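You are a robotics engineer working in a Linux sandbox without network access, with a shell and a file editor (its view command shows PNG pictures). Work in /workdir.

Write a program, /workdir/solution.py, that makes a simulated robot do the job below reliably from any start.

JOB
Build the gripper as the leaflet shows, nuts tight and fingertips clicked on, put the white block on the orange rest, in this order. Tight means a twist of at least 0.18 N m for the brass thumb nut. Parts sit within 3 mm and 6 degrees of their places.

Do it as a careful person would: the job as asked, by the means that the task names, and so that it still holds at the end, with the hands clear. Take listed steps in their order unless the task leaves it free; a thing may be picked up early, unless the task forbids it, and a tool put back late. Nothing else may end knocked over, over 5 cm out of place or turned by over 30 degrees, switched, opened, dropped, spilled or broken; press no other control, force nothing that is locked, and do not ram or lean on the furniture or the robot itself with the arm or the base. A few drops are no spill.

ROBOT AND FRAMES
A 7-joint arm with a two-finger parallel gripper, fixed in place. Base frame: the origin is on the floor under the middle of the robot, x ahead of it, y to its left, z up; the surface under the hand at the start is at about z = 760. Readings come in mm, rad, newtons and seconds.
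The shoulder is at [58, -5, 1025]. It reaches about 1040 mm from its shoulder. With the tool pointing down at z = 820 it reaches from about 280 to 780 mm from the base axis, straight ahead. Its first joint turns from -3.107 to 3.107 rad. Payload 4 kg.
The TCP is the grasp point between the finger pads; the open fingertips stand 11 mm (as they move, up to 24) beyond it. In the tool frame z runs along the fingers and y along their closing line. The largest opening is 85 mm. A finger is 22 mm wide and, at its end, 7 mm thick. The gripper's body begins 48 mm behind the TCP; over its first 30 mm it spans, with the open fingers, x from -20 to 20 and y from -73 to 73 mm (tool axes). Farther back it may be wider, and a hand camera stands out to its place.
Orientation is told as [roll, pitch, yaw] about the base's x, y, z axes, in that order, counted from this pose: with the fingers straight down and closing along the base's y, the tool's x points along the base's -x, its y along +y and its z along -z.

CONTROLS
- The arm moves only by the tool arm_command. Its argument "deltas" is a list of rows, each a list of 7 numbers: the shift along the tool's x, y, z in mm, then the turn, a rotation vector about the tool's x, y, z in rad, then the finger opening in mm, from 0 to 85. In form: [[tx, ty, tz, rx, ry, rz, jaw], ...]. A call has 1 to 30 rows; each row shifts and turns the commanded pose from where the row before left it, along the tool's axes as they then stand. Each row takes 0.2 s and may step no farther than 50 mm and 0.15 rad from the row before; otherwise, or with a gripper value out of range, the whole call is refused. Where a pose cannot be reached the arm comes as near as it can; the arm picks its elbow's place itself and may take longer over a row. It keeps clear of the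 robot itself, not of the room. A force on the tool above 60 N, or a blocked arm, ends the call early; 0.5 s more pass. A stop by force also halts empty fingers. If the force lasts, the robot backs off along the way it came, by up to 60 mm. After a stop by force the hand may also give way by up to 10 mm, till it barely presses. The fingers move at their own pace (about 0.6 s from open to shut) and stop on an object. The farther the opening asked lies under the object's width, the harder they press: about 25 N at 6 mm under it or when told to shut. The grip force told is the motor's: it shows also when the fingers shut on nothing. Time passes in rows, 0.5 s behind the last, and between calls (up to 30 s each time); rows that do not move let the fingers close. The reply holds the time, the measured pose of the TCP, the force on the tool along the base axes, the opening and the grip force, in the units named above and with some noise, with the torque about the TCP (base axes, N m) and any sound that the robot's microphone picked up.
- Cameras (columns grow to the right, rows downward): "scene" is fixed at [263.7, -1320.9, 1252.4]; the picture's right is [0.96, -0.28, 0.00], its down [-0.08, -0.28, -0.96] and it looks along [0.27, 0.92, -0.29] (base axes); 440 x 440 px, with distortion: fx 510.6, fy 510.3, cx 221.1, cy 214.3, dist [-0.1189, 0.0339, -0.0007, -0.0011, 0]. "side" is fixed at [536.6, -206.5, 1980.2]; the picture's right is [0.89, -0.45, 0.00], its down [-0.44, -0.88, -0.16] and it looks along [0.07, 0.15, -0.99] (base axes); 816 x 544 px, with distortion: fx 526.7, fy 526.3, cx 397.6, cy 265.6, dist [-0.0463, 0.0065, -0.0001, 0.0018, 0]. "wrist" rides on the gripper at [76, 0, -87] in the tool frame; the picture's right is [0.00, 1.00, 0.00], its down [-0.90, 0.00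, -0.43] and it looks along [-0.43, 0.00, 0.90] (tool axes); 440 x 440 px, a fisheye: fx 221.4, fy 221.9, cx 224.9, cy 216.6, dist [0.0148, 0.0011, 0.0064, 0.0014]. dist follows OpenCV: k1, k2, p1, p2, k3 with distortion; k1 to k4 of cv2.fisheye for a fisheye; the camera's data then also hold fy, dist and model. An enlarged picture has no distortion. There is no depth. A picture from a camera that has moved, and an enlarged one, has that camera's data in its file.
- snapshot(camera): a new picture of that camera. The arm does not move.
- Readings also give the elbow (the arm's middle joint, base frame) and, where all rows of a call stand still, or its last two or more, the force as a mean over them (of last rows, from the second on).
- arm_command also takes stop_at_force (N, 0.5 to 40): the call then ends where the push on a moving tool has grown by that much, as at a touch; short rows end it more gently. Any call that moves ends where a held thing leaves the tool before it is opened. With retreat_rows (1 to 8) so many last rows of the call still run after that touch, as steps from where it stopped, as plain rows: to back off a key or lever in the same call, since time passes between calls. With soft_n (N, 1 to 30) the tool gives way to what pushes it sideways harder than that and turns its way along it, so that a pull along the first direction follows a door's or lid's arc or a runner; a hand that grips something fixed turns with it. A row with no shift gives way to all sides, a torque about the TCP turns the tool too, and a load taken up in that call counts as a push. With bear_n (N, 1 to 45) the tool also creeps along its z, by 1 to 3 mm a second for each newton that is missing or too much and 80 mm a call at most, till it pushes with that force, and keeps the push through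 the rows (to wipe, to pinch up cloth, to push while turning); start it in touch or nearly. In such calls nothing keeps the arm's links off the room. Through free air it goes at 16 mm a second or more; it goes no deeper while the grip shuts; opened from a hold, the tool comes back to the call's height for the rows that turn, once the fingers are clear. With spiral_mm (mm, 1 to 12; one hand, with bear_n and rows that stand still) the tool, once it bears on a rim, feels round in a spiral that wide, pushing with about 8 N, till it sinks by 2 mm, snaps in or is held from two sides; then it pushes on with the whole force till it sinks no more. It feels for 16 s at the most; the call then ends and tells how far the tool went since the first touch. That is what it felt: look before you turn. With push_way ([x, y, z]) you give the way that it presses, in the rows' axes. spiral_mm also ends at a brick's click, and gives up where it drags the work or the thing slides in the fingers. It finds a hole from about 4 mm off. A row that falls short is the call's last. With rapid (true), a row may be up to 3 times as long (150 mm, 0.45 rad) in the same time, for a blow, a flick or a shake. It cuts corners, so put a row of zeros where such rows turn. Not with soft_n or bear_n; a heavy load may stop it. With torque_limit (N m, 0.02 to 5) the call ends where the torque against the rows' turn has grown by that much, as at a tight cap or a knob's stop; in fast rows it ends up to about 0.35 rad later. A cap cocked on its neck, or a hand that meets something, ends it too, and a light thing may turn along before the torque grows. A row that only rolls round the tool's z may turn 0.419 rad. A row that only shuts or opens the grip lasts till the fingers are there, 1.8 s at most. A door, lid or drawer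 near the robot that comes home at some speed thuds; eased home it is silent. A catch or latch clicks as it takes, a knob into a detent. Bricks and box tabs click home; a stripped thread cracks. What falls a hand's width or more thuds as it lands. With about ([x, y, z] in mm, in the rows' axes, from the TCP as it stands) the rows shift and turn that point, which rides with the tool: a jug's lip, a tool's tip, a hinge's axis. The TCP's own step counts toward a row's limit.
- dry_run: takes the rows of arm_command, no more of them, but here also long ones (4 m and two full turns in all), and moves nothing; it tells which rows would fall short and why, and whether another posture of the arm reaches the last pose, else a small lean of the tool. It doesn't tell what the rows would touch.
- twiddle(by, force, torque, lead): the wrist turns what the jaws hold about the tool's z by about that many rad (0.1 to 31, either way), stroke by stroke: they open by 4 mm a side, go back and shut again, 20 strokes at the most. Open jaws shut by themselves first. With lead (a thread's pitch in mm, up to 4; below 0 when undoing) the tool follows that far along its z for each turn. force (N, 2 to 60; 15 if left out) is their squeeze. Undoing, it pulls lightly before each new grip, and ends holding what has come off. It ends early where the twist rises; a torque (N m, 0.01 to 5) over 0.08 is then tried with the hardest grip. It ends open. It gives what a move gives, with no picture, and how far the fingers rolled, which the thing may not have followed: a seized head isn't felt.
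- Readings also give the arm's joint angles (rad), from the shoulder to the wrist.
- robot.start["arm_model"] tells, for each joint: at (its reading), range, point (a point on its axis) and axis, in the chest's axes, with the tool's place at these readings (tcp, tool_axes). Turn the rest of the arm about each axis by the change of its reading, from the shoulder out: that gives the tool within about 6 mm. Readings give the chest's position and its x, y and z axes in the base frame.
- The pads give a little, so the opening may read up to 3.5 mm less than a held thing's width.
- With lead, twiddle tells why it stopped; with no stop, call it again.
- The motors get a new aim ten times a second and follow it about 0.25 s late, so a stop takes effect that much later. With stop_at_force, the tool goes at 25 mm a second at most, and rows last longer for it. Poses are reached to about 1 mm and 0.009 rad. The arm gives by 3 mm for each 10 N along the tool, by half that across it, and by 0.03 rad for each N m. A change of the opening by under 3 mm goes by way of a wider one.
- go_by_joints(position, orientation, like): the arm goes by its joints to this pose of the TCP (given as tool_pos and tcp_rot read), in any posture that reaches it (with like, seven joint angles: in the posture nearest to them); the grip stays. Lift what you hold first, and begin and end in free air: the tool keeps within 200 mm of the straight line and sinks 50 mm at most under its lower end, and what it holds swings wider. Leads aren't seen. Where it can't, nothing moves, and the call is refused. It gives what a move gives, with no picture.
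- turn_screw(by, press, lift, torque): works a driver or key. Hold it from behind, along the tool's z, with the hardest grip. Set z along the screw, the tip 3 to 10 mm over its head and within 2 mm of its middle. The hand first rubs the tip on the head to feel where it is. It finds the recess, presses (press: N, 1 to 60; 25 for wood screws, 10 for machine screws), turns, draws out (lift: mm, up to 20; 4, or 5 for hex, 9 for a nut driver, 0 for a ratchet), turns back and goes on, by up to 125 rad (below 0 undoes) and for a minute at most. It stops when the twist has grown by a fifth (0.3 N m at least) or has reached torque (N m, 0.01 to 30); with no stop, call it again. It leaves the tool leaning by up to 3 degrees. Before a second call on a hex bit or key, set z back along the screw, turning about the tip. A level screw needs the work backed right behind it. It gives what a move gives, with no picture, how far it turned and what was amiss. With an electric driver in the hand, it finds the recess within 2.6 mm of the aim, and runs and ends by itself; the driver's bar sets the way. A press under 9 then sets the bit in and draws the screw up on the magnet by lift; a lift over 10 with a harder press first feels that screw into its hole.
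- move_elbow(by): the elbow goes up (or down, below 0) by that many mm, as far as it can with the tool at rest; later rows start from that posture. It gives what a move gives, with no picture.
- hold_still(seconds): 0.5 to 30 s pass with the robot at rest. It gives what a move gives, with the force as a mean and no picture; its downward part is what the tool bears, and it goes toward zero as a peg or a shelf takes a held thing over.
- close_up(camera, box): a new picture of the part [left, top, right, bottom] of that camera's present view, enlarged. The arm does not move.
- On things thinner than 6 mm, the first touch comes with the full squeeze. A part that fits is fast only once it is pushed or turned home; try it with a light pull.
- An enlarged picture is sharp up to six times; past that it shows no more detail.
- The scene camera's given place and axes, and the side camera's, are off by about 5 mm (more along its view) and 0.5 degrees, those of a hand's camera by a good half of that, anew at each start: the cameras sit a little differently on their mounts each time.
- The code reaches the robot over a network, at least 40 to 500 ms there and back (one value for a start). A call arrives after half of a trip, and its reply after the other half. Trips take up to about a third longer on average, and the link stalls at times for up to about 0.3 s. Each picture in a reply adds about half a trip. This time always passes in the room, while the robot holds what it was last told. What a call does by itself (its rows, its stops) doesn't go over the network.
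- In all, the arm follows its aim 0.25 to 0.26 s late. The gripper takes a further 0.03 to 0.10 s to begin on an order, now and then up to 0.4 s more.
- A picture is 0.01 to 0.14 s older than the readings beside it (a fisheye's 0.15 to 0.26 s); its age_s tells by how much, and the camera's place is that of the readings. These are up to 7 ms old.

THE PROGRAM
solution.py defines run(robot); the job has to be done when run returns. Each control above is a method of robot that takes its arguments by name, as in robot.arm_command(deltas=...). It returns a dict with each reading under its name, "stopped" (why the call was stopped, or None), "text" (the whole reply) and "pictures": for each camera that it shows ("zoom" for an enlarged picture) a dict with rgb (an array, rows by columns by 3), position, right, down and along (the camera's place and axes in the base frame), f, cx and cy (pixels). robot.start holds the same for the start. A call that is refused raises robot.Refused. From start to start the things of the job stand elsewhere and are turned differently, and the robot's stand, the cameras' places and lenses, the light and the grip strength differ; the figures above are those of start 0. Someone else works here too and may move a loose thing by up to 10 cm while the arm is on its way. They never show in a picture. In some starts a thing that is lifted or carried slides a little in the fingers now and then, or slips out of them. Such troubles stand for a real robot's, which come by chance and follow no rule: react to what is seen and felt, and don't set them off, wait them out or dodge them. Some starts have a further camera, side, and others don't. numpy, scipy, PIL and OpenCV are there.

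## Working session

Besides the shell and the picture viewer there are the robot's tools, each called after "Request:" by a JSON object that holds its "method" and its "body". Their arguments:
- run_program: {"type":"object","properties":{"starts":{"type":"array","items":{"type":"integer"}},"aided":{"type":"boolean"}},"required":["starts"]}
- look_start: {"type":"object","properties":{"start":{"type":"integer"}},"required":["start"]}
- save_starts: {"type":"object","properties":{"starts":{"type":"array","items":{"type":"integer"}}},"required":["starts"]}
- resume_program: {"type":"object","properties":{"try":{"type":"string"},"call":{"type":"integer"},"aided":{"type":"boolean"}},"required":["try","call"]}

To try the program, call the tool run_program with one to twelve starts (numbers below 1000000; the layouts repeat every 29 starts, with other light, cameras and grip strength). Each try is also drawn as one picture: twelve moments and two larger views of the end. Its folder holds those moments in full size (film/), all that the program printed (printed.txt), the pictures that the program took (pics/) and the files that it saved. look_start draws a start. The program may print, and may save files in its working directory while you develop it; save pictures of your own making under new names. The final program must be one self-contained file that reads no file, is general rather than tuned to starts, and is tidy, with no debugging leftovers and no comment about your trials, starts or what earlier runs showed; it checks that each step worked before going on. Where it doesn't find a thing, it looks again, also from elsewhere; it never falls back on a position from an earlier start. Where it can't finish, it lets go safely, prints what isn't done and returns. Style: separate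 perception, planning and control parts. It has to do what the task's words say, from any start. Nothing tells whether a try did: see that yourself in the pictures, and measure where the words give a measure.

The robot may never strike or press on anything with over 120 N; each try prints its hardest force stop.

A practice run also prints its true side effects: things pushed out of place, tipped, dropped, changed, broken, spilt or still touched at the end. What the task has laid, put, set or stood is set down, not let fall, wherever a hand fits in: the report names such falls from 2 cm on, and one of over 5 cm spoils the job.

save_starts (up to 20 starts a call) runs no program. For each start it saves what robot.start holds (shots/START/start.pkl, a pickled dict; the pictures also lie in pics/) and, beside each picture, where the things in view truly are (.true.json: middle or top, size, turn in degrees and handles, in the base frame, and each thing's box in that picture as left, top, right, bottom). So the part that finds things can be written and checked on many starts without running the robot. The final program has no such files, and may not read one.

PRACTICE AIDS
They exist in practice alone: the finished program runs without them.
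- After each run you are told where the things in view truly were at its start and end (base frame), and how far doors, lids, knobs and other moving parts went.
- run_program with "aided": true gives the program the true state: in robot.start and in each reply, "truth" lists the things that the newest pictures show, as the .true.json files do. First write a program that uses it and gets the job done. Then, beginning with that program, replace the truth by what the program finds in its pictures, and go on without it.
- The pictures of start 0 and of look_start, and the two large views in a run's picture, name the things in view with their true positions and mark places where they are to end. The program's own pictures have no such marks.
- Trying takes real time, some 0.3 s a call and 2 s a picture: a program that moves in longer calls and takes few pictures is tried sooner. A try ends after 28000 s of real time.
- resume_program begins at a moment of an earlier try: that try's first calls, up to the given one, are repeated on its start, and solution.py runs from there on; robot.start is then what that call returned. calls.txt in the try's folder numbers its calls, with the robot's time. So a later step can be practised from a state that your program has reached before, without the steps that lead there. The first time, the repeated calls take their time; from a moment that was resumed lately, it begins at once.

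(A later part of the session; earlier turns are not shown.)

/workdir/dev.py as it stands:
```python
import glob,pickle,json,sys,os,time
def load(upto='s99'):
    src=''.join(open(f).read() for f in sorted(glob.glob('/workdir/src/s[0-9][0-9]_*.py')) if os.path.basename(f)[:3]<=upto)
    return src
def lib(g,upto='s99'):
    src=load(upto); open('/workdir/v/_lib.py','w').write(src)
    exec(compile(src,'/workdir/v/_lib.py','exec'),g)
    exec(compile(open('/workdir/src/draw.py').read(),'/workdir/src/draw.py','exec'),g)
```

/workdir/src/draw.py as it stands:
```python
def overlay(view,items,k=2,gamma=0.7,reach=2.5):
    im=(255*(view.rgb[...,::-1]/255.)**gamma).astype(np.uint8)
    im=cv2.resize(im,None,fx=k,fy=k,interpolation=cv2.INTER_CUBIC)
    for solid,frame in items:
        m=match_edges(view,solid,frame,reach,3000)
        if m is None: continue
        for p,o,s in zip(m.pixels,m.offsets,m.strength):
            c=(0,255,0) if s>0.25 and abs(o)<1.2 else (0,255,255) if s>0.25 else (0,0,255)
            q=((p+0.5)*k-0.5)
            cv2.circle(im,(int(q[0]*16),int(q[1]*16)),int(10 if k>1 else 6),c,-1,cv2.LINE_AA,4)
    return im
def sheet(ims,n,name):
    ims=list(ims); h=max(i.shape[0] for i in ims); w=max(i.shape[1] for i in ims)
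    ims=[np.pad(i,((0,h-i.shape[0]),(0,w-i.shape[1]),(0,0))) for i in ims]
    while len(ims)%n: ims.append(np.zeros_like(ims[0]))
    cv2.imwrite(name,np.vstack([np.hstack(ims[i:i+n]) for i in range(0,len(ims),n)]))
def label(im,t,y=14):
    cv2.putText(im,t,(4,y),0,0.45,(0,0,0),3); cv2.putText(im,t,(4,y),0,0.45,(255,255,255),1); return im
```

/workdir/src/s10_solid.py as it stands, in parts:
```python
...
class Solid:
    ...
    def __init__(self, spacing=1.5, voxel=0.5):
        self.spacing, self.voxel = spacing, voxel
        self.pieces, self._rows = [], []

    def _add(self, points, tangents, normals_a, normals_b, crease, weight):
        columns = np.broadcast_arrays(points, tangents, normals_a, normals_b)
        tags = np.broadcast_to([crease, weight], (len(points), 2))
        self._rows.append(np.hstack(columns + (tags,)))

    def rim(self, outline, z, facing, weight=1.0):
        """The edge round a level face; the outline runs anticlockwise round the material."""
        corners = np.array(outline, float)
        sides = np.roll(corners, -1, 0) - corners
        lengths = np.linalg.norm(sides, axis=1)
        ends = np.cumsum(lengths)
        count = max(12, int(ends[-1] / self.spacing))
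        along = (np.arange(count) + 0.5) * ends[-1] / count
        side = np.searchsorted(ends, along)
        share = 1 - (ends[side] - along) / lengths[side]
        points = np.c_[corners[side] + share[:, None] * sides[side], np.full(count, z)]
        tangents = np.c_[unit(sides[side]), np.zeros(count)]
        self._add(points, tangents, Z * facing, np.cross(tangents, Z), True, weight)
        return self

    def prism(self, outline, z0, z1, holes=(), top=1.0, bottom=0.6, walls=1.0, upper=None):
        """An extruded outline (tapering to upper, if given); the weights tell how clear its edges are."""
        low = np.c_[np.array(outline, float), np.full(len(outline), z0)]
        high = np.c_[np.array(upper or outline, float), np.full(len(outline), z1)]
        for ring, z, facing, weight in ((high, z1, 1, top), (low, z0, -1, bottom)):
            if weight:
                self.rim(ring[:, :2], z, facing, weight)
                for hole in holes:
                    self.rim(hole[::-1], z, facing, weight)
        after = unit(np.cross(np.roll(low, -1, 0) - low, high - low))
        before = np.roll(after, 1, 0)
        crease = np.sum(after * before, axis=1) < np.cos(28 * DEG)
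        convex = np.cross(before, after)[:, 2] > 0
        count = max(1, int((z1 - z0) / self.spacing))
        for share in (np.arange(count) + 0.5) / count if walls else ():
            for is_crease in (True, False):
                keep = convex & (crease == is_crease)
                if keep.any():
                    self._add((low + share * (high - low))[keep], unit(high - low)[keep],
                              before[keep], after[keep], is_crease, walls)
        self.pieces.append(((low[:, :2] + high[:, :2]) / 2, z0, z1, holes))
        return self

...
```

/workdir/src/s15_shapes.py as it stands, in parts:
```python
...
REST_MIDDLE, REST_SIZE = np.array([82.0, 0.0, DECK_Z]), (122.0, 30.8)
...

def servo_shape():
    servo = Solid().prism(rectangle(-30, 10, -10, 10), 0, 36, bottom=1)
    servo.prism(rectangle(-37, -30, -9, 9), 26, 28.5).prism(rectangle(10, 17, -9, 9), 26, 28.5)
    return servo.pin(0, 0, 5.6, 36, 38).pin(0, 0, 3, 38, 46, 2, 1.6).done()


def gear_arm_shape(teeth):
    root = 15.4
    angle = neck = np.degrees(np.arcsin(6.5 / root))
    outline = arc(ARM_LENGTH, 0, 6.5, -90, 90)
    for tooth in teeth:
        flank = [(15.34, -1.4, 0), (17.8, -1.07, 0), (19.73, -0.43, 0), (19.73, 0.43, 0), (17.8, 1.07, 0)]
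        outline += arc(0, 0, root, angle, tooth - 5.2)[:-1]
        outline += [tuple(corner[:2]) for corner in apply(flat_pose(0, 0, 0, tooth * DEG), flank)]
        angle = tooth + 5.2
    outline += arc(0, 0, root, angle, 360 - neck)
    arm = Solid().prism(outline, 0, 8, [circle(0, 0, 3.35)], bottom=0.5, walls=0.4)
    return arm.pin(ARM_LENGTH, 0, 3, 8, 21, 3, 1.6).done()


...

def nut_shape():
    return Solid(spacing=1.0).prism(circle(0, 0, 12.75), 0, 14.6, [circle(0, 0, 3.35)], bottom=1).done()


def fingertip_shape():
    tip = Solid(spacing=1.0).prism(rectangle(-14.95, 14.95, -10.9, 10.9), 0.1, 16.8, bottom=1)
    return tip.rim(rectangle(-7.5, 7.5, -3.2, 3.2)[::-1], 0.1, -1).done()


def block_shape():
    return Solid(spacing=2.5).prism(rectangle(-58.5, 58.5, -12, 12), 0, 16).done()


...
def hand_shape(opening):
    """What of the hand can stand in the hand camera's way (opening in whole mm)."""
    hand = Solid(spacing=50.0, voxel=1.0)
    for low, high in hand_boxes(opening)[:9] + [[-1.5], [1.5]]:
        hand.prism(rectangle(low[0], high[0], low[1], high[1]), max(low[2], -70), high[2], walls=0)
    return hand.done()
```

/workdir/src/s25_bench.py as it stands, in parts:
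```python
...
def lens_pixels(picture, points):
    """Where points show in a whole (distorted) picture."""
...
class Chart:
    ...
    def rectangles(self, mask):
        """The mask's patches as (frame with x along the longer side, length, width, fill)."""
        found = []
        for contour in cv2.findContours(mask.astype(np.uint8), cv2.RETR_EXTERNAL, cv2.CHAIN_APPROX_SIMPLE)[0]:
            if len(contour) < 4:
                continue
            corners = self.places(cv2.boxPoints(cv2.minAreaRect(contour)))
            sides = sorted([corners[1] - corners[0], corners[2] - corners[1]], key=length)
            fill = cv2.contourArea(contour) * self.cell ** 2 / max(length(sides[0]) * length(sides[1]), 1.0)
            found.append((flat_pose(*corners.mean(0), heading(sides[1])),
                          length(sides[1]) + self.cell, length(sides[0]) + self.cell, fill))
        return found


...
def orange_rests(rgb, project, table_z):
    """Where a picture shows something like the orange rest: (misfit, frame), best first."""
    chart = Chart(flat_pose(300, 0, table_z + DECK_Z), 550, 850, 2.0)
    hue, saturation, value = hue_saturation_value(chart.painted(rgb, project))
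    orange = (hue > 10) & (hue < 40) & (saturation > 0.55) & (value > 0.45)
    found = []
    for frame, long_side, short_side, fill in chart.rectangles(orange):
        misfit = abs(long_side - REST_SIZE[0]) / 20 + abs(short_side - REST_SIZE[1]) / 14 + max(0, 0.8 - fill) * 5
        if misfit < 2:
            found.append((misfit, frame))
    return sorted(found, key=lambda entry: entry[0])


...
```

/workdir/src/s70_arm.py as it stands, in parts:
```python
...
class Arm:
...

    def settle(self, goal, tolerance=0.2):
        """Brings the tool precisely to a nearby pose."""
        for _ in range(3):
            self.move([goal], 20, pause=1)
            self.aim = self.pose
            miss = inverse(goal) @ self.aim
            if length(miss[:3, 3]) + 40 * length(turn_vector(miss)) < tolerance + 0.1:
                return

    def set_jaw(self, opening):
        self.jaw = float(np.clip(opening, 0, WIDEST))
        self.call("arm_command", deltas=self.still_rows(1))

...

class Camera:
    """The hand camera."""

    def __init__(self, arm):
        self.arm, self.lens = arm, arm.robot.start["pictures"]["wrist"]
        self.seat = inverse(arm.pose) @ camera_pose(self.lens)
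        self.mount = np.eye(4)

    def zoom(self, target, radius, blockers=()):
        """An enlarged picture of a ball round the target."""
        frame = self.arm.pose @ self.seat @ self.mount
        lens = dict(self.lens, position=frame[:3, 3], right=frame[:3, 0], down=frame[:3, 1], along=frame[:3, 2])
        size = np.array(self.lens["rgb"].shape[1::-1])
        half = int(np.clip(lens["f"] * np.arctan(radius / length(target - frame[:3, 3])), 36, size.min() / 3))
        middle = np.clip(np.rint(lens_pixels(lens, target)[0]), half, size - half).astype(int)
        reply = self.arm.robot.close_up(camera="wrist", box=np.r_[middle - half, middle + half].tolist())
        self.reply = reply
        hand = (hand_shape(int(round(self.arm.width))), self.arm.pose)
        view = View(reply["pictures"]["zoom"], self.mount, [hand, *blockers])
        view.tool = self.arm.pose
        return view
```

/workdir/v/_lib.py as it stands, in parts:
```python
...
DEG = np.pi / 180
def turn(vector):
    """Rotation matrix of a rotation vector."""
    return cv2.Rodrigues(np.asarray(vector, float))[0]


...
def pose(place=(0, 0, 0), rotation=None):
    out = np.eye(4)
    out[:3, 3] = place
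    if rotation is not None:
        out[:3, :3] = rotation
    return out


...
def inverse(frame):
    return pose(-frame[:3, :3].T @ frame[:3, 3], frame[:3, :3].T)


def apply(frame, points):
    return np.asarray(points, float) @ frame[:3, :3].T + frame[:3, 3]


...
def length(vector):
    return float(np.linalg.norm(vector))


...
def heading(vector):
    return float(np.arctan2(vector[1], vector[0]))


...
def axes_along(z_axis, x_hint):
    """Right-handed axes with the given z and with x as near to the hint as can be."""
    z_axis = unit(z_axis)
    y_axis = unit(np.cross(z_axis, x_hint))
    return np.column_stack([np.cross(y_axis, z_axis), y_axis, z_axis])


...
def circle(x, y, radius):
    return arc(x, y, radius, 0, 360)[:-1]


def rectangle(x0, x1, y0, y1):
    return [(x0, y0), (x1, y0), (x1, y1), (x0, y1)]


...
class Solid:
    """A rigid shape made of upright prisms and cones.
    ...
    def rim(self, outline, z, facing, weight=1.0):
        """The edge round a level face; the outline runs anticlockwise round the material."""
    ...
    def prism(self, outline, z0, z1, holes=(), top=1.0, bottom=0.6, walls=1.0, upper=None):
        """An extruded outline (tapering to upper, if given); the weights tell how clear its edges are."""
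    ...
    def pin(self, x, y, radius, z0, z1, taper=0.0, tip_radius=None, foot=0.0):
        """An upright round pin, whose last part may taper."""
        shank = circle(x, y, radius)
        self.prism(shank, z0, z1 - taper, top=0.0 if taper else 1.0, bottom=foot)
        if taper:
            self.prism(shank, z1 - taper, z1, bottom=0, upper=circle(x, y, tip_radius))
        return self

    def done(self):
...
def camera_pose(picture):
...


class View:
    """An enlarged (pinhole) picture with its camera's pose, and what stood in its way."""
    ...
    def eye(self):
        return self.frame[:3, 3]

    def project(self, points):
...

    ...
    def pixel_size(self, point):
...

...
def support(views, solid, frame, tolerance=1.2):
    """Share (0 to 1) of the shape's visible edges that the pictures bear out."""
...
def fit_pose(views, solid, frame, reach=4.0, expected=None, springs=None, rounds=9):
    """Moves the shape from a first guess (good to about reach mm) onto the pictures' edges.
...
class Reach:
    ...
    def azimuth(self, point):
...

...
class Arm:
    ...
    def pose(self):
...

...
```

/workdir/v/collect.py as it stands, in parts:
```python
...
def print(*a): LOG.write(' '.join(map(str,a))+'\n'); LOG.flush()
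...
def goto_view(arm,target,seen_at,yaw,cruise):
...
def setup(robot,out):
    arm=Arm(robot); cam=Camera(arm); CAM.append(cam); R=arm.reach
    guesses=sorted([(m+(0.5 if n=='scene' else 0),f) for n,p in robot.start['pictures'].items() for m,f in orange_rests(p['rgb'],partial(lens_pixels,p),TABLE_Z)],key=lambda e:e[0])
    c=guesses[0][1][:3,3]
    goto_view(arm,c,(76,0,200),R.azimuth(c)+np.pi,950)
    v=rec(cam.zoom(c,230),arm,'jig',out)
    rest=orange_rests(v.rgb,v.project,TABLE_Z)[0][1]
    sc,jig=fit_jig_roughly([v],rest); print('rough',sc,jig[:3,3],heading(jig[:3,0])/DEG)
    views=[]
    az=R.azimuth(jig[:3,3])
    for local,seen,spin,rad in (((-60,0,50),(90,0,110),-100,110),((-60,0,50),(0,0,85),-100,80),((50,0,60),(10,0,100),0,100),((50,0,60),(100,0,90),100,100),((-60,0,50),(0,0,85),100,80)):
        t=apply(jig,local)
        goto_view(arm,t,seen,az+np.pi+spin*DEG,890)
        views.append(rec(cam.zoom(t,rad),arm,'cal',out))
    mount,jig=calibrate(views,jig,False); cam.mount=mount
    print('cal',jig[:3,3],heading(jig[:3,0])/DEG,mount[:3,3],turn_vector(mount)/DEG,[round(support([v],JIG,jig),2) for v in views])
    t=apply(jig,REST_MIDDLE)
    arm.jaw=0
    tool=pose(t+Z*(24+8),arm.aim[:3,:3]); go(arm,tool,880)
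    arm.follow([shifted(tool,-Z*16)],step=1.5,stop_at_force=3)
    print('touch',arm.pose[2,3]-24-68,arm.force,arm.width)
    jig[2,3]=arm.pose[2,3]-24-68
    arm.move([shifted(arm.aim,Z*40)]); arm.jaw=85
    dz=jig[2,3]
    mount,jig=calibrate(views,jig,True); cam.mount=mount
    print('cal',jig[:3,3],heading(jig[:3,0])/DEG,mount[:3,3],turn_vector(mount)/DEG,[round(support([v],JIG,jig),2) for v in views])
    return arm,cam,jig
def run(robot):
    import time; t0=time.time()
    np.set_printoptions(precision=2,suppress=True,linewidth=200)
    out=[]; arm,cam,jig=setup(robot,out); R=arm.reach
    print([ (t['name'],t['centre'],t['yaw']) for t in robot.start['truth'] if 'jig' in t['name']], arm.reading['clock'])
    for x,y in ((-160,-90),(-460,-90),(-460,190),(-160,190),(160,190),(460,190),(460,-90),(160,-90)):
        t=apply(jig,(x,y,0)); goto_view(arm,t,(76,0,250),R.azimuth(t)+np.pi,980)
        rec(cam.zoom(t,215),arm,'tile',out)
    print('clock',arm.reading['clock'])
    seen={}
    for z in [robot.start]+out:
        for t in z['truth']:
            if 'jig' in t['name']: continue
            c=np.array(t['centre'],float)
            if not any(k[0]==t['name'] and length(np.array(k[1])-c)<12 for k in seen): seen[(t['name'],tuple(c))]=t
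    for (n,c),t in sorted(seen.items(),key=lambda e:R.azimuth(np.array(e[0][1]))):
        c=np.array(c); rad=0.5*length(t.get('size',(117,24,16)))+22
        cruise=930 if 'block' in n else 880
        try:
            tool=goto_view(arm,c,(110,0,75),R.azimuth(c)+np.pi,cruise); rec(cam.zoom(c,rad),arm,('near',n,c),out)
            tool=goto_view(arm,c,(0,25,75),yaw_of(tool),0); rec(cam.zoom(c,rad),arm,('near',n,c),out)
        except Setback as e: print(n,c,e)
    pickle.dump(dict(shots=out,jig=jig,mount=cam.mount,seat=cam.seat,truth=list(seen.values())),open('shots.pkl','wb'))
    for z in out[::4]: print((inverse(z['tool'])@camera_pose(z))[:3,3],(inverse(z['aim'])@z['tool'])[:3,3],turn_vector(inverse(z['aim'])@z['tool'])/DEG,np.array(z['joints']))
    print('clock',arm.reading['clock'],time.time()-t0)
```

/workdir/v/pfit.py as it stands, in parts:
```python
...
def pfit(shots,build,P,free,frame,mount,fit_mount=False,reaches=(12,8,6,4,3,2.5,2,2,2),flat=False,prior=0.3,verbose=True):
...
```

View /workdir/v/a.png

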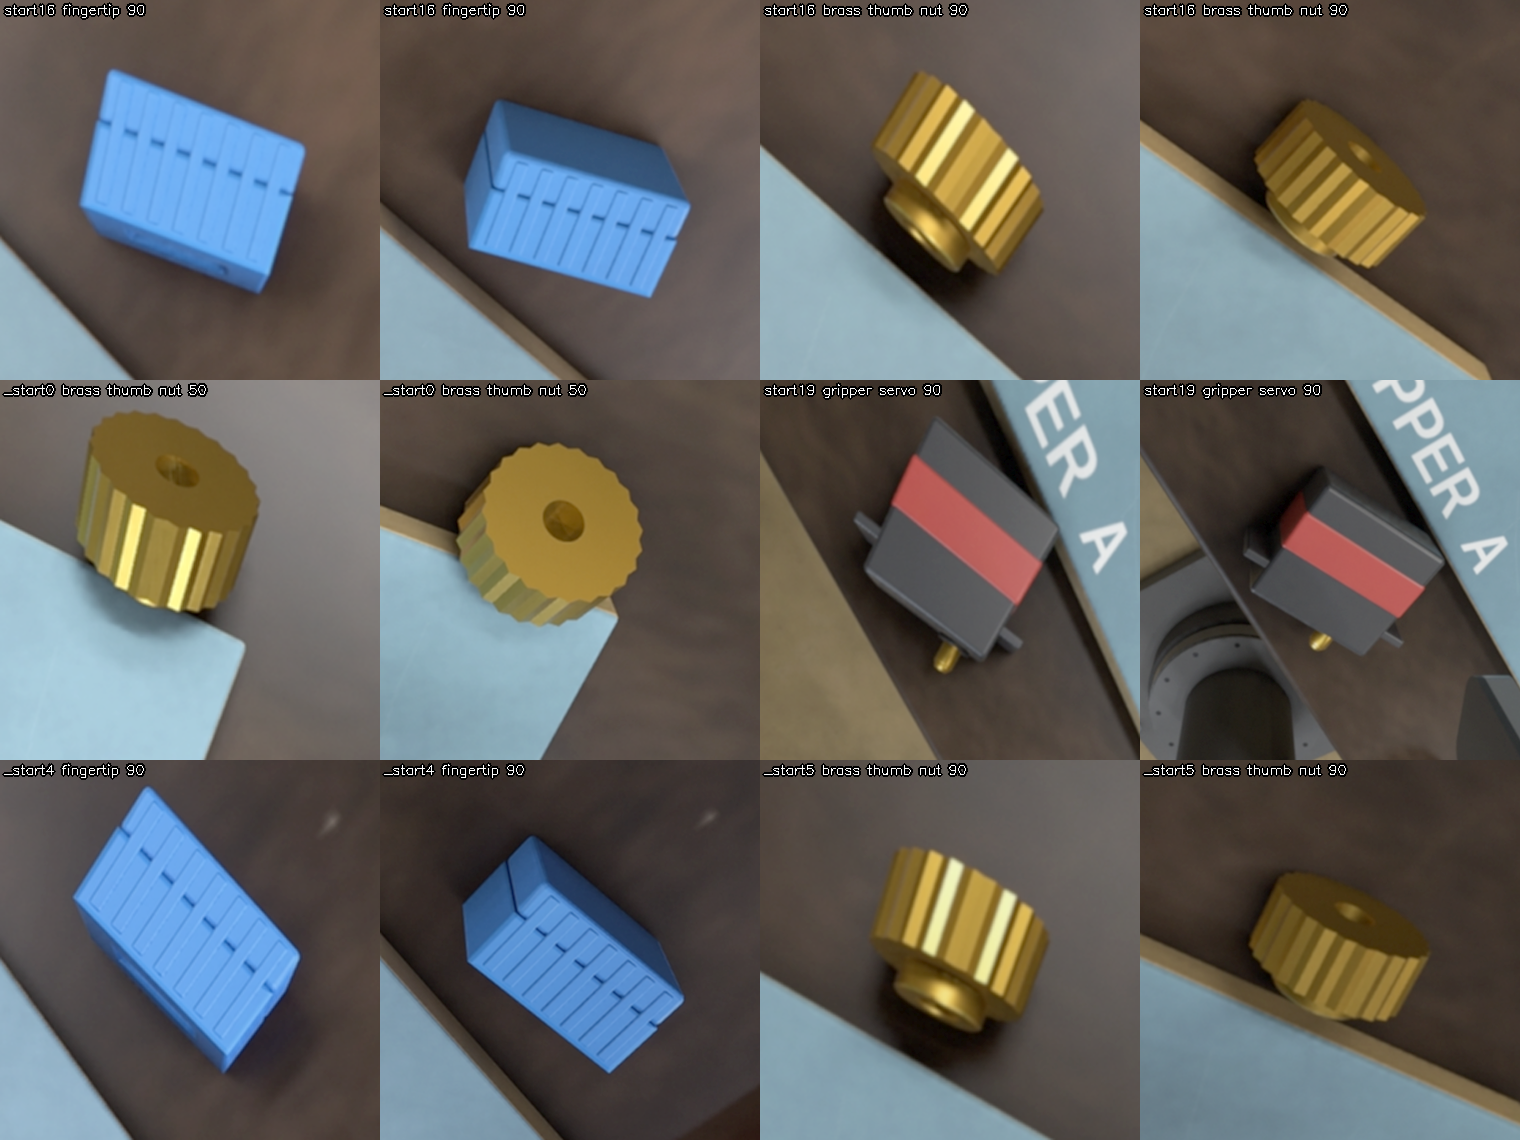

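```bash
cd /workdir && cat v/pfit.py | head -70
```

```text
import sys; sys.path.insert(0,'/workdir')
import dev; from dev import *; dev.lib(globals(),'s20')
def delta(d): return pose(d[:3],turn(d[3:6]))
def pfit(shots,build,P,free,frame,mount,fit_mount=False,reaches=(12,8,6,4,3,2.5,2,2,2),flat=False,prior=0.3,verbose=True):
    P=dict(P)
    for reach in reaches:
        S=build(P); dS=[]
        for k in free:
            for e in (1e-4,-1e-4):
                S2=build(dict(P,**{k:P[k]+e}))
                if S2.points.shape==S.points.shape and np.abs(S2.points-S.points).max()<0.01: dS.append((S2.points-S.points)/e); break
            else: dS.append(np.zeros_like(S.points))
        rows=[];off=[];w=[]
        c=apply(frame,S.centre)
        for sh in shots:
            v=View(sh,mount); m=match_edges(v,S,frame,reach,1500)
            if m is None: continue
            pull=pixel_pull(v,m); pl=pull@v.frame[:3,:3]; loc=(m.points-v.eye)@v.frame[:3,:3]
            J=[pull,np.cross(m.points-c,pull),-pl*fit_mount,-np.cross(loc,pl)*fit_mount]+[np.sum(pull*(d[m.index]@frame[:3,:3].T),1)[:,None] for d in dS]
            rows.append(np.hstack(J)); off.append(m.offsets); w.append(m.weights*m.strength**2)
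        J=np.vstack(rows);off=np.concatenate(off);w=np.concatenate(w)
        K=np.diag([.1]*3+[1e9 if flat else 100]*2+[100]+[1]*3+[1e4]*3+[prior]*len(free))
        st=robust_step(J,off,w,0.6*reach,K,np.zeros(len(K)))
        frame=shifted(turned_about(frame,st[3:6],c),st[:3]); mount=mount@delta(st[6:12])
        for k,d in zip(free,st[12:]): P[k]+=d
    g=w>0.2
    if verbose:
        print('rms',np.sqrt(np.average(off**2,weights=w)).round(2),'good',g.mean().round(2),'pos',apply(frame,S.centre).round(2),'z0',frame[2,3].round(2),'rot',(Rotation.from_matrix(frame[:3,:3]).as_euler('xyz')/DEG).round(2))
        print('  ',{k:round(float(P[k]),2) for k in free})
        if fit_mount: print('   mount',mount[:3,3].round(2),turn_vector(mount).round(4))
    return P,frame,mount
```

```bash
cd /workdir && cat > v/data.py <<'E'
import glob,pickle,os
def datasets():
    out={}
    for f in sorted(glob.glob('/workdir/runs/*/shots.pkl')):
        n=int(f.split('/')[-2][:3])
        if n<12: continue
        D=pickle.load(open(f,'rb'))
        if isinstance(D,dict): out[int(f.split('start')[-1].split('/')[0])]=D
    return out
def near(D):
    import numpy as np
    for t in D['truth']:
        zs=[z for z in D['shots'] if z['tag'][0]=='near' and z['tag'][1]==t['name'] and np.allclose(t['centre'],z['tag'][2])]
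        if len(zs)==2: yield t,zs
E
cat > v/t5.py <<'E'
from pfit import *
from data import *
import dev; dev.lib(globals())
DS=datasets()
def nut(P):
    s=Solid(spacing=0.8).prism(circle(0,0,P['R']),P['b'],P['H'],[circle(0,0,P['h'])],bottom=1)
    return s.prism(circle(0,0,P['r']),0,P['b'],[circle(0,0,P['h'])],top=0,bottom=1).done()
def servo(P):
    s=Solid().prism(rectangle(P['x0'],P['x1'],-P['y'],P['y']),0,P['top'],bottom=1)
    s.prism(rectangle(P['fx0'],P['x0'],-P['fy'],P['fy']),P['f0'],P['f1'],bottom=1).prism(rectangle(P['x1'],P['fx1'],-P['fy'],P['fy']),P['f0'],P['f1'],bottom=1)
    s.rim(rectangle(P['x0'],P['x1'],-P['y'],P['y']),P['r0'],1).rim(rectangle(P['x0'],P['x1'],-P['y'],P['y']),P['r1'],1)
    return s.pin(0,0,P['br'],P['top'],P['bz']).pin(0,0,P['sr'],P['bz'],P['H'],P['tp'],P['tr']).done()
def tip(P):
    r=rectangle(-P['x'],P['x'],-P['y'],P['y'])
    s=Solid(spacing=1.0).prism(r,0,P['H'],bottom=1).rim(rectangle(-P['x'],P['x'],-P['y']+.4,P['y']-.4),P['g'],1)
    return s.done()
M={'brass thumb nut':(nut,dict(R=12.75,b=4,H=14.8,h=3.35,r=7),['R','b','H','h','r']),
'gripper servo':(servo,dict(x0=-30,x1=10,y=10,top=36,fx0=-37,fx1=17,fy=9,f0=26,f1=28.5,r0=10,r1=20,br=5.6,bz=38,sr=3,H=46,tp=2,tr=1.6),'x0 x1 y top fx0 fx1 fy f0 f1 r0 r1 br bz sr H tp tr'.split()),
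'fingertip':(tip,dict(x=15,y=11,H=17,g=12),['x','y','H','g'])}
ims=[]
for s,D in DS.items():
    for t,zs in near(D):
        if t['name'] in M and (t['tilt']>45 or ('servo' in t['name'] and s in (5,16))):
            b,P,free=M[t['name']]; S=b(P); views=[View(z,D['mount']) for z in zs]
            best=[]
            for yaw in (np.arange(0,360,15) if 'nut' in t['name'] else [t['yaw']]):
              for sg in (1,-1):
                f=pose(t['centre'],turn(Z*yaw*DEG)@turn(X*sg*t['tilt']*DEG))@pose(-S.centre)
                f=fit_pose(views,S,f,2.5); best.append((support(views,S,f,1.5),f))
            sc,f=max(best,key=lambda e:e[0]); print(s,t['name'],t['centre'],t['tilt'],round(sc,2))
            P,f,_=pfit(zs,b,P,free,f,D['mount'],reaches=(10,8,6,4,3,2.5,2,2))
            for v in views:
                im=overlay(v,[(b(P),f)],3); p=v.project(t['centre'])*3; h=int(3*1.3*length(t['size'])/2/v.pixel_size(np.array(t['centre'])))
                ims.append(cv2.resize(cv2.getRectSubPix(im,(2*h,2*h),tuple(map(float,p))),(400,400),interpolation=cv2.INTER_AREA))
sheet(ims,4,'v/a.png')
E
./py v/t5.py
```

```text
16 gripper servo [517.0, 511.0, 793.0] 0 0.6
rms 0.68 good 0.84 pos [516.86 510.84 793.93] z0 771.72 rot [   0.4     0.42 -134.13]
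   {'x0': -29.58, 'x1': 9.66, 'y': 9.83, 'top': 35.16, 'fx0': -36.61, 'fx1': 17.21, 'fy': 9.03, 'f0': 27.03, 'f1': 27.09, 'r0': 5.62, 'r1': 18.9, 'br': 5.43, 'bz': 37.42, 'sr': 3.02, 'H': 44.47, 'tp': 1.72, 'tr': 2.06}
16 fingertip [388.0, -337.0, 771.0] 90 0.63
rms 0.63 good 0.85 pos [ 387.49 -336.75  771.57] z0 771.54 rot [-8.9820e+01  5.0000e-02 -1.5324e+02]
   {'x': 15.02, 'y': 10.79, 'H': 16.85, 'g': 11.13}
16 brass thumb nut [543.0, 367.0, 773.0] 90 0.62
rms 0.55 good 0.78 pos [542.87 366.73 772.16] z0 772.15 rot [89.93  8.1  88.1 ]
   {'R': 12.72, 'b': 4.03, 'H': 15.16, 'h': 6.73, 'r': 6.98}
0 brass thumb nut [643.0, 238.0, 772.0] 50 0.23
rms 1.12 good 0.57 pos [645.02 243.21 768.9 ] z0 762.65 rot [ 36.02  -2.88 102.88]
   {'R': 13.13, 'b': 3.56, 'H': 15.51, 'h': 4.65, 'r': 7.0}
19 gripper servo [313.0, 445.0, 770.0] 90 0.49
rms 0.72 good 0.82 pos [312.93 443.98 770.77] z0 770.85 rot [ 90.35   0.36 -63.27]
   {'x0': -29.51, 'x1': 10.03, 'y': 9.73, 'top': 36.39, 'fx0': -36.43, 'fx1': 16.97, 'fy': 8.59, 'f0': 26.19, 'f1': 28.61, 'r0': 9.04, 'r1': 20.33, 'br': 10.24, 'bz': 36.35, 'sr': 2.76, 'H': 45.72, 'tp': 1.63, 'tr': 1.07}
4 fingertip [508.0, -379.0, 771.0] 90 0.62
rms 0.61 good 0.84 pos [ 508.34 -379.03  771.71] z0 771.74 rot [90.23  0.11  9.01]
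   {'x': 15.01, 'y': 10.89, 'H': 16.84, 'g': 11.08}
5 gripper servo [608.0, 21.0, 793.0] 0 0.62
rms 0.87 good 0.84 pos [607.6   21.55 792.11] z0 767.77 rot [ -0.67   0.8  142.31]
   {'x0': -29.71, 'x1': 9.93, 'y': 9.7, 'top': 38.96, 'fx0': -36.99, 'fx1': 17.21, 'fy': 9.12, 'f0': 30.18, 'f1': 30.3, 'r0': 11.04, 'r1': 21.89, 'br': 5.5, 'bz': 41.24, 'sr': 2.86, 'H': 48.24, 'tp': 1.55, 'tr': 1.94}
5 brass thumb nut [544.0, -163.0, 773.0] 90 0.6
rms 0.7 good 0.87 pos [ 543.16 -163.35  772.88] z0 772.94 rot [90.43 -0.19 48.58]
   {'R': 12.89, 'b': 3.95, 'H': 15.0, 'h': 3.44, 'r': 7.09}
```

View /workdir/v/a.png

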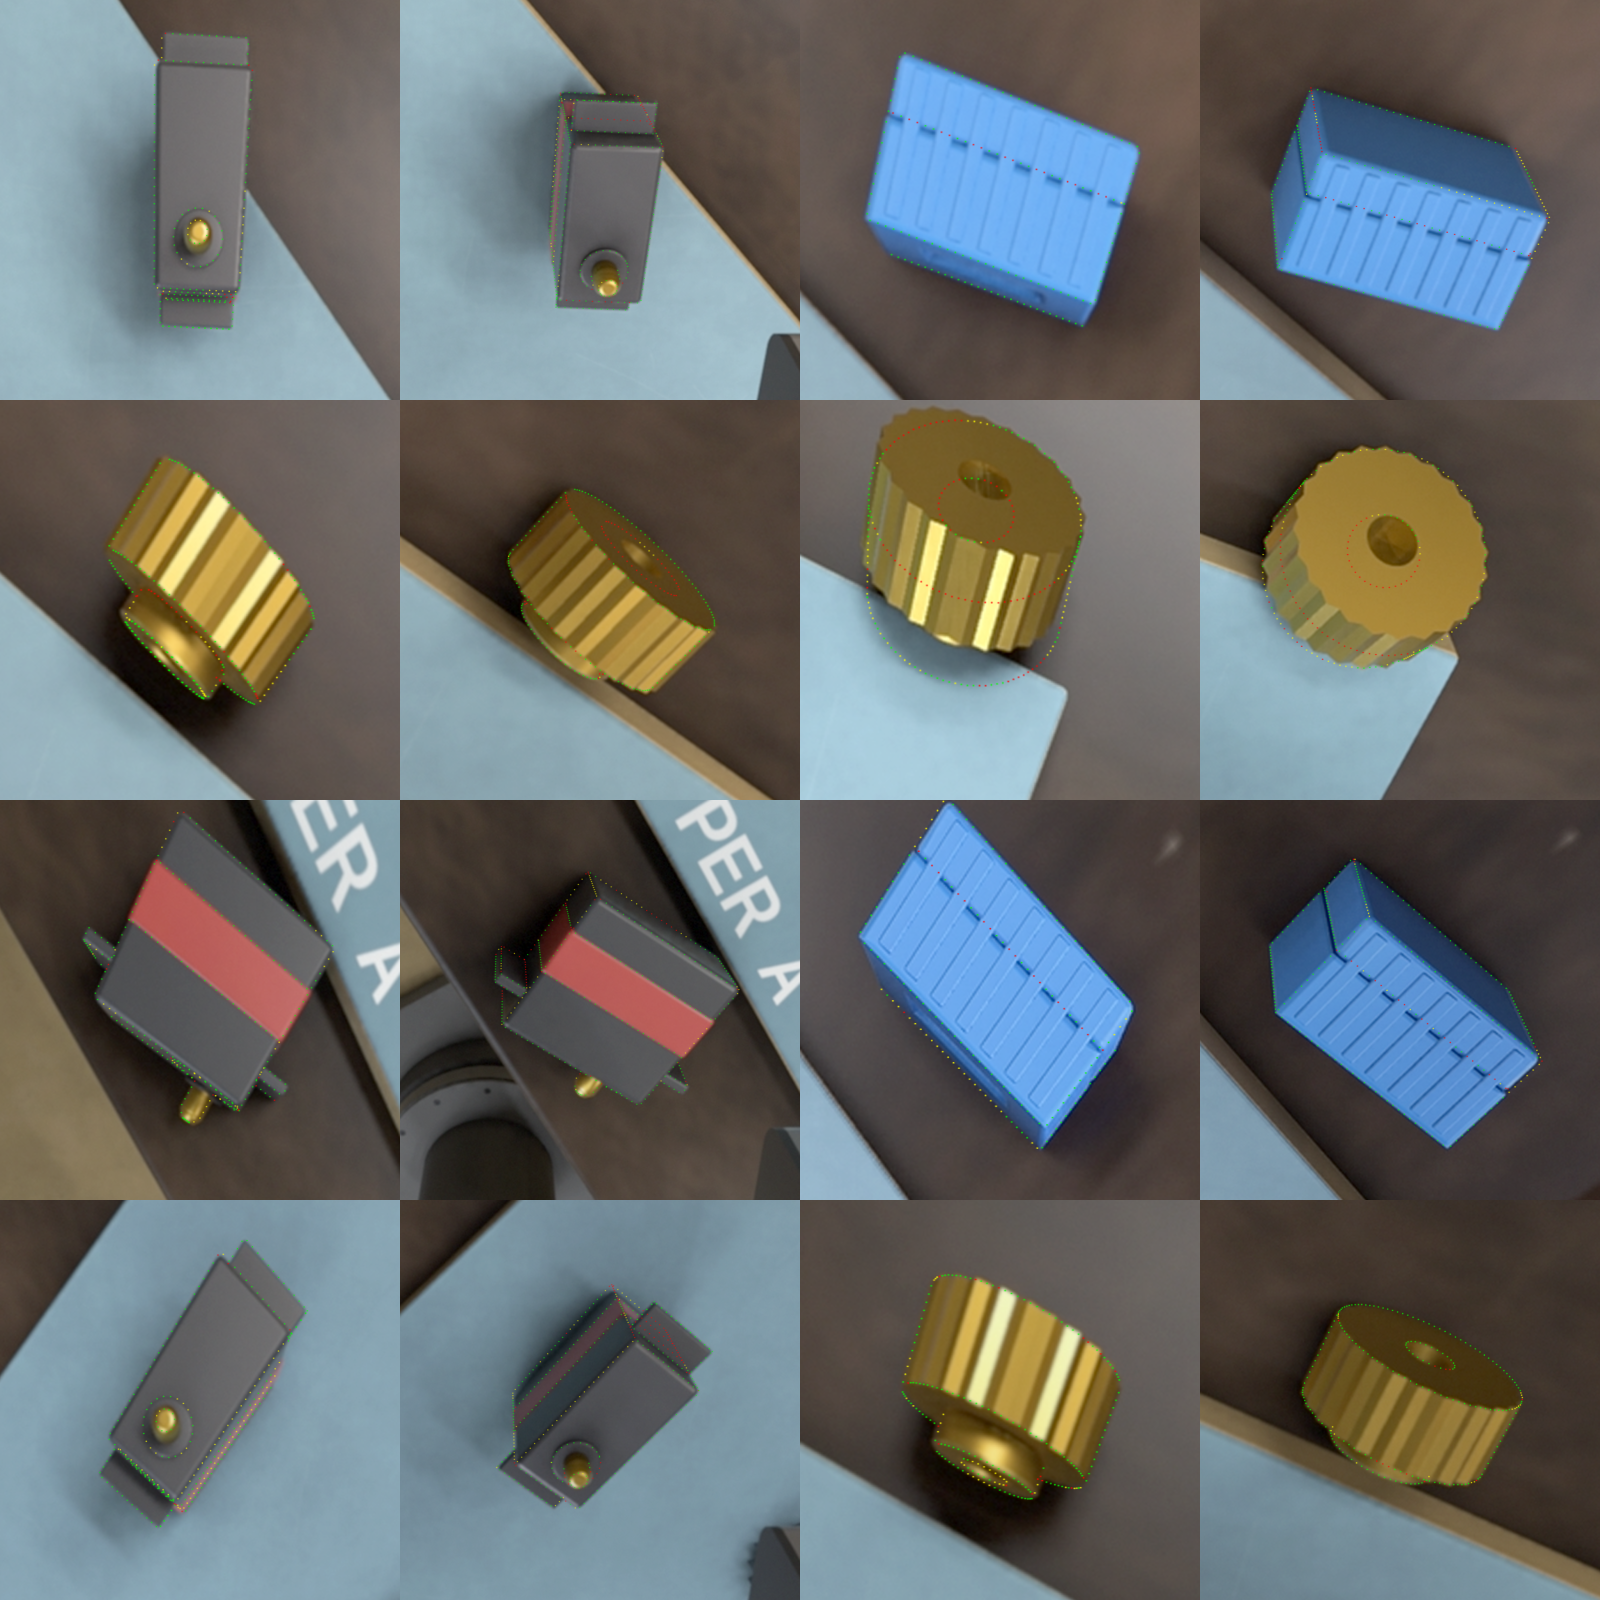

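```bash
cd /workdir && python - <<'E'
s=open('src/s15_shapes.py').read()
a=s.index('def servo_shape'); b=s.index('def gear_arm_shape')
s=s[:a]+'''def servo_shape():
    body = rectangle(-29.8, 9.8, -9.8, 9.8)
    servo = Solid().prism(body, 0, 36, bottom=1).rim(body, 9.1, 0).rim(body, 20.3, 0)
    servo.prism(rectangle(-36.9, -29.8, -9, 9), 26, 28.5).prism(rectangle(9.8, 17, -9, 9), 26, 28.5)
    return servo.pin(0, 0, 5.5, 36, 38.2).pin(0, 0, 2.95, 38.2, 45.7, 1.7, 1.8).done()


'''+s[b:]
a=s.index('def nut_shape'); b=s.index('def block_shape')
s=s[:a]+'''def nut_shape():
    bore = [circle(0, 0, 3.35)]
    nut = Solid(spacing=1.0).prism(circle(0, 0, 12.78), 4, 15, bore, bottom=1)
    return nut.prism(circle(0, 0, 7), 0, 4, bore, top=0, bottom=1).done()


def fingertip_shape():
    return Solid(spacing=1.0).prism(rectangle(-15, 15, -10.85, 10.85), 0.1, 16.9, bottom=1).done()


'''+s[b:]
open('src/s15_shapes.py','w').write(s)

s=open('src/s10_solid.py').read()
s=s.replace('''        """The edge round a level face; the outline runs anticlockwise round the material."""''','''        """The edge round a face that looks up (1) or down (-1), or a painted line round the walls (0).

        The outline runs anticlockwise round the material.
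        """''')
s=s.replace('''        self._add(points, tangents, Z * facing, np.cross(tangents, Z), True, weight)''','''        outward = np.cross(tangents, Z)
        self._add(points, tangents, Z * facing if facing else outward, outward, True, weight)''')
s=s.replace('''        self.pieces, self._rows = [], []''','''        self.pieces, self.faces, self._rows = [], [], []''')
s=s.replace('''        self.pieces.append(((low[:, :2]''','''        quads = np.stack([low, np.roll(low, -1, 0), np.roll(high, -1, 0), high], axis=1)
        self.faces += [(high, Z), (low, -Z), *zip(quads, after)]
        self.pieces.append(((low[:, :2]''')
open('src/s10_solid.py','w').write(s)

s=open('src/s70_arm.py').read()
a=s.index('class Camera')
s=s[:a]+'''class Camera:
    """The hand camera."""

    def __init__(self, arm):
        self.arm, self.lens = arm, arm.robot.start["pictures"]["wrist"]
        self.mount = np.eye(4)
        self._seats = [inverse(arm.pose) @ camera_pose(self.lens)]

    @property
    def seat(self):
        """The camera's told pose in the tool's frame, averaged over all readings."""
        seats = np.array(self._seats)
        return pose(seats[:, :3, 3].mean(0), Rotation.from_matrix(seats[:, :3, :3]).mean().as_matrix())

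    def zoom(self, target, radius, blockers=()):
        """An enlarged picture of a ball round the target."""
        local = apply(inverse(self.arm.pose @ self.seat @ self.mount), target)
        ring = local + np.array(circle(0, 0, radius)) @ axes_along(local, X)[:, :2].T
        slopes = ring[:, :2] / np.maximum(ring[:, 2:], 0.3 * length(local))
        middle, half = (slopes.max(0) + slopes.min(0)) / 2, max(np.ptp(slopes, axis=0).max() / 2, 0.16)
        window = np.c_[middle + rectangle(-half, half, -half, half), np.ones(4)]
        corners = lens_pixels(self.lens, apply(camera_pose(self.lens), window))
        size = np.array(self.lens["rgb"].shape[1::-1])
        low = np.clip([corners[[0, 3], 0].max(), corners[:2, 1].max()], 0, size - 40)
        high = np.clip([corners[1:3, 0].min(), corners[2:, 1].min()], low + 40, size)
        picture = self.arm.robot.close_up(camera="wrist", box=np.rint(np.r_[low, high]).astype(int).tolist())
        self.reply = picture
        view = View(picture["pictures"]["zoom"], self.mount, blockers)
        self._seats.append(inverse(self.arm.pose) @ view.told)
        view.tool = view.told @ inverse(self.seat)
        view.blockers.append((hand_shape(int(round(self.arm.width))), view.tool))
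        return view
'''
a=s.index('    def settle'); b=s.index('    def set_jaw')
s=s[:a]+s[b:]
open('src/s70_arm.py','w').write(s)

s=open('src/s25_bench.py').read()
a=s.index('    orange = (hue'); b=s.index('    return sorted(found')
s=s[:a]+'''    found = []
    for least_saturation in (0.55, 0.35):
        orange = (hue > 10) & (hue < 45) & (saturation > least_saturation) & (value > 0.45)
        for frame, long_side, short_side, fill in chart.rectangles(orange):
            misfit = abs(long_side - REST_SIZE[0]) / 20 + abs(short_side - REST_SIZE[1]) / 14 + max(0, 0.8 - fill) * 5
            if misfit < 2:
                found.append((misfit + 0.55 - least_saturation, frame))
'''+s[b:]
open('src/s25_bench.py','w').write(s)

s=open('v/collect.py').read()
s=s.replace("goto_view(arm,c,(76,0,200),R.azimuth(c)+np.pi,950)","goto_view(arm,c,(40,0,250),R.azimuth(c)+np.pi,950)").replace("cam.zoom(c,230)","cam.zoom(c,200)")
s=s.replace("((-160,-90),(-460,-90),(-460,190),(-160,190),(160,190),(460,190),(460,-90),(160,-90))","((-160,-90),(-480,-90),(-480,150),(-160,150),(160,150),(480,150),(480,-90),(160,-90))")
s=s.replace("goto_view(arm,t,(76,0,250),R.azimuth(t)+np.pi,980)","goto_view(arm,t,(60,0,290),heading(jig[:3,1])+np.pi,980)").replace("cam.zoom(t,215)","cam.zoom(t,195)")
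s=s.replace("goto_view(arm,c,(110,0,75),R.azimuth(c)+np.pi,cruise)","goto_view(arm,c,(110,-20,110),R.azimuth(c)+np.pi,cruise)").replace("(0,25,75)","(0,20,85)")
open('v/collect.py','w').write(s)
E
./mk v/collect.py
```

```text
968 solution.py
```

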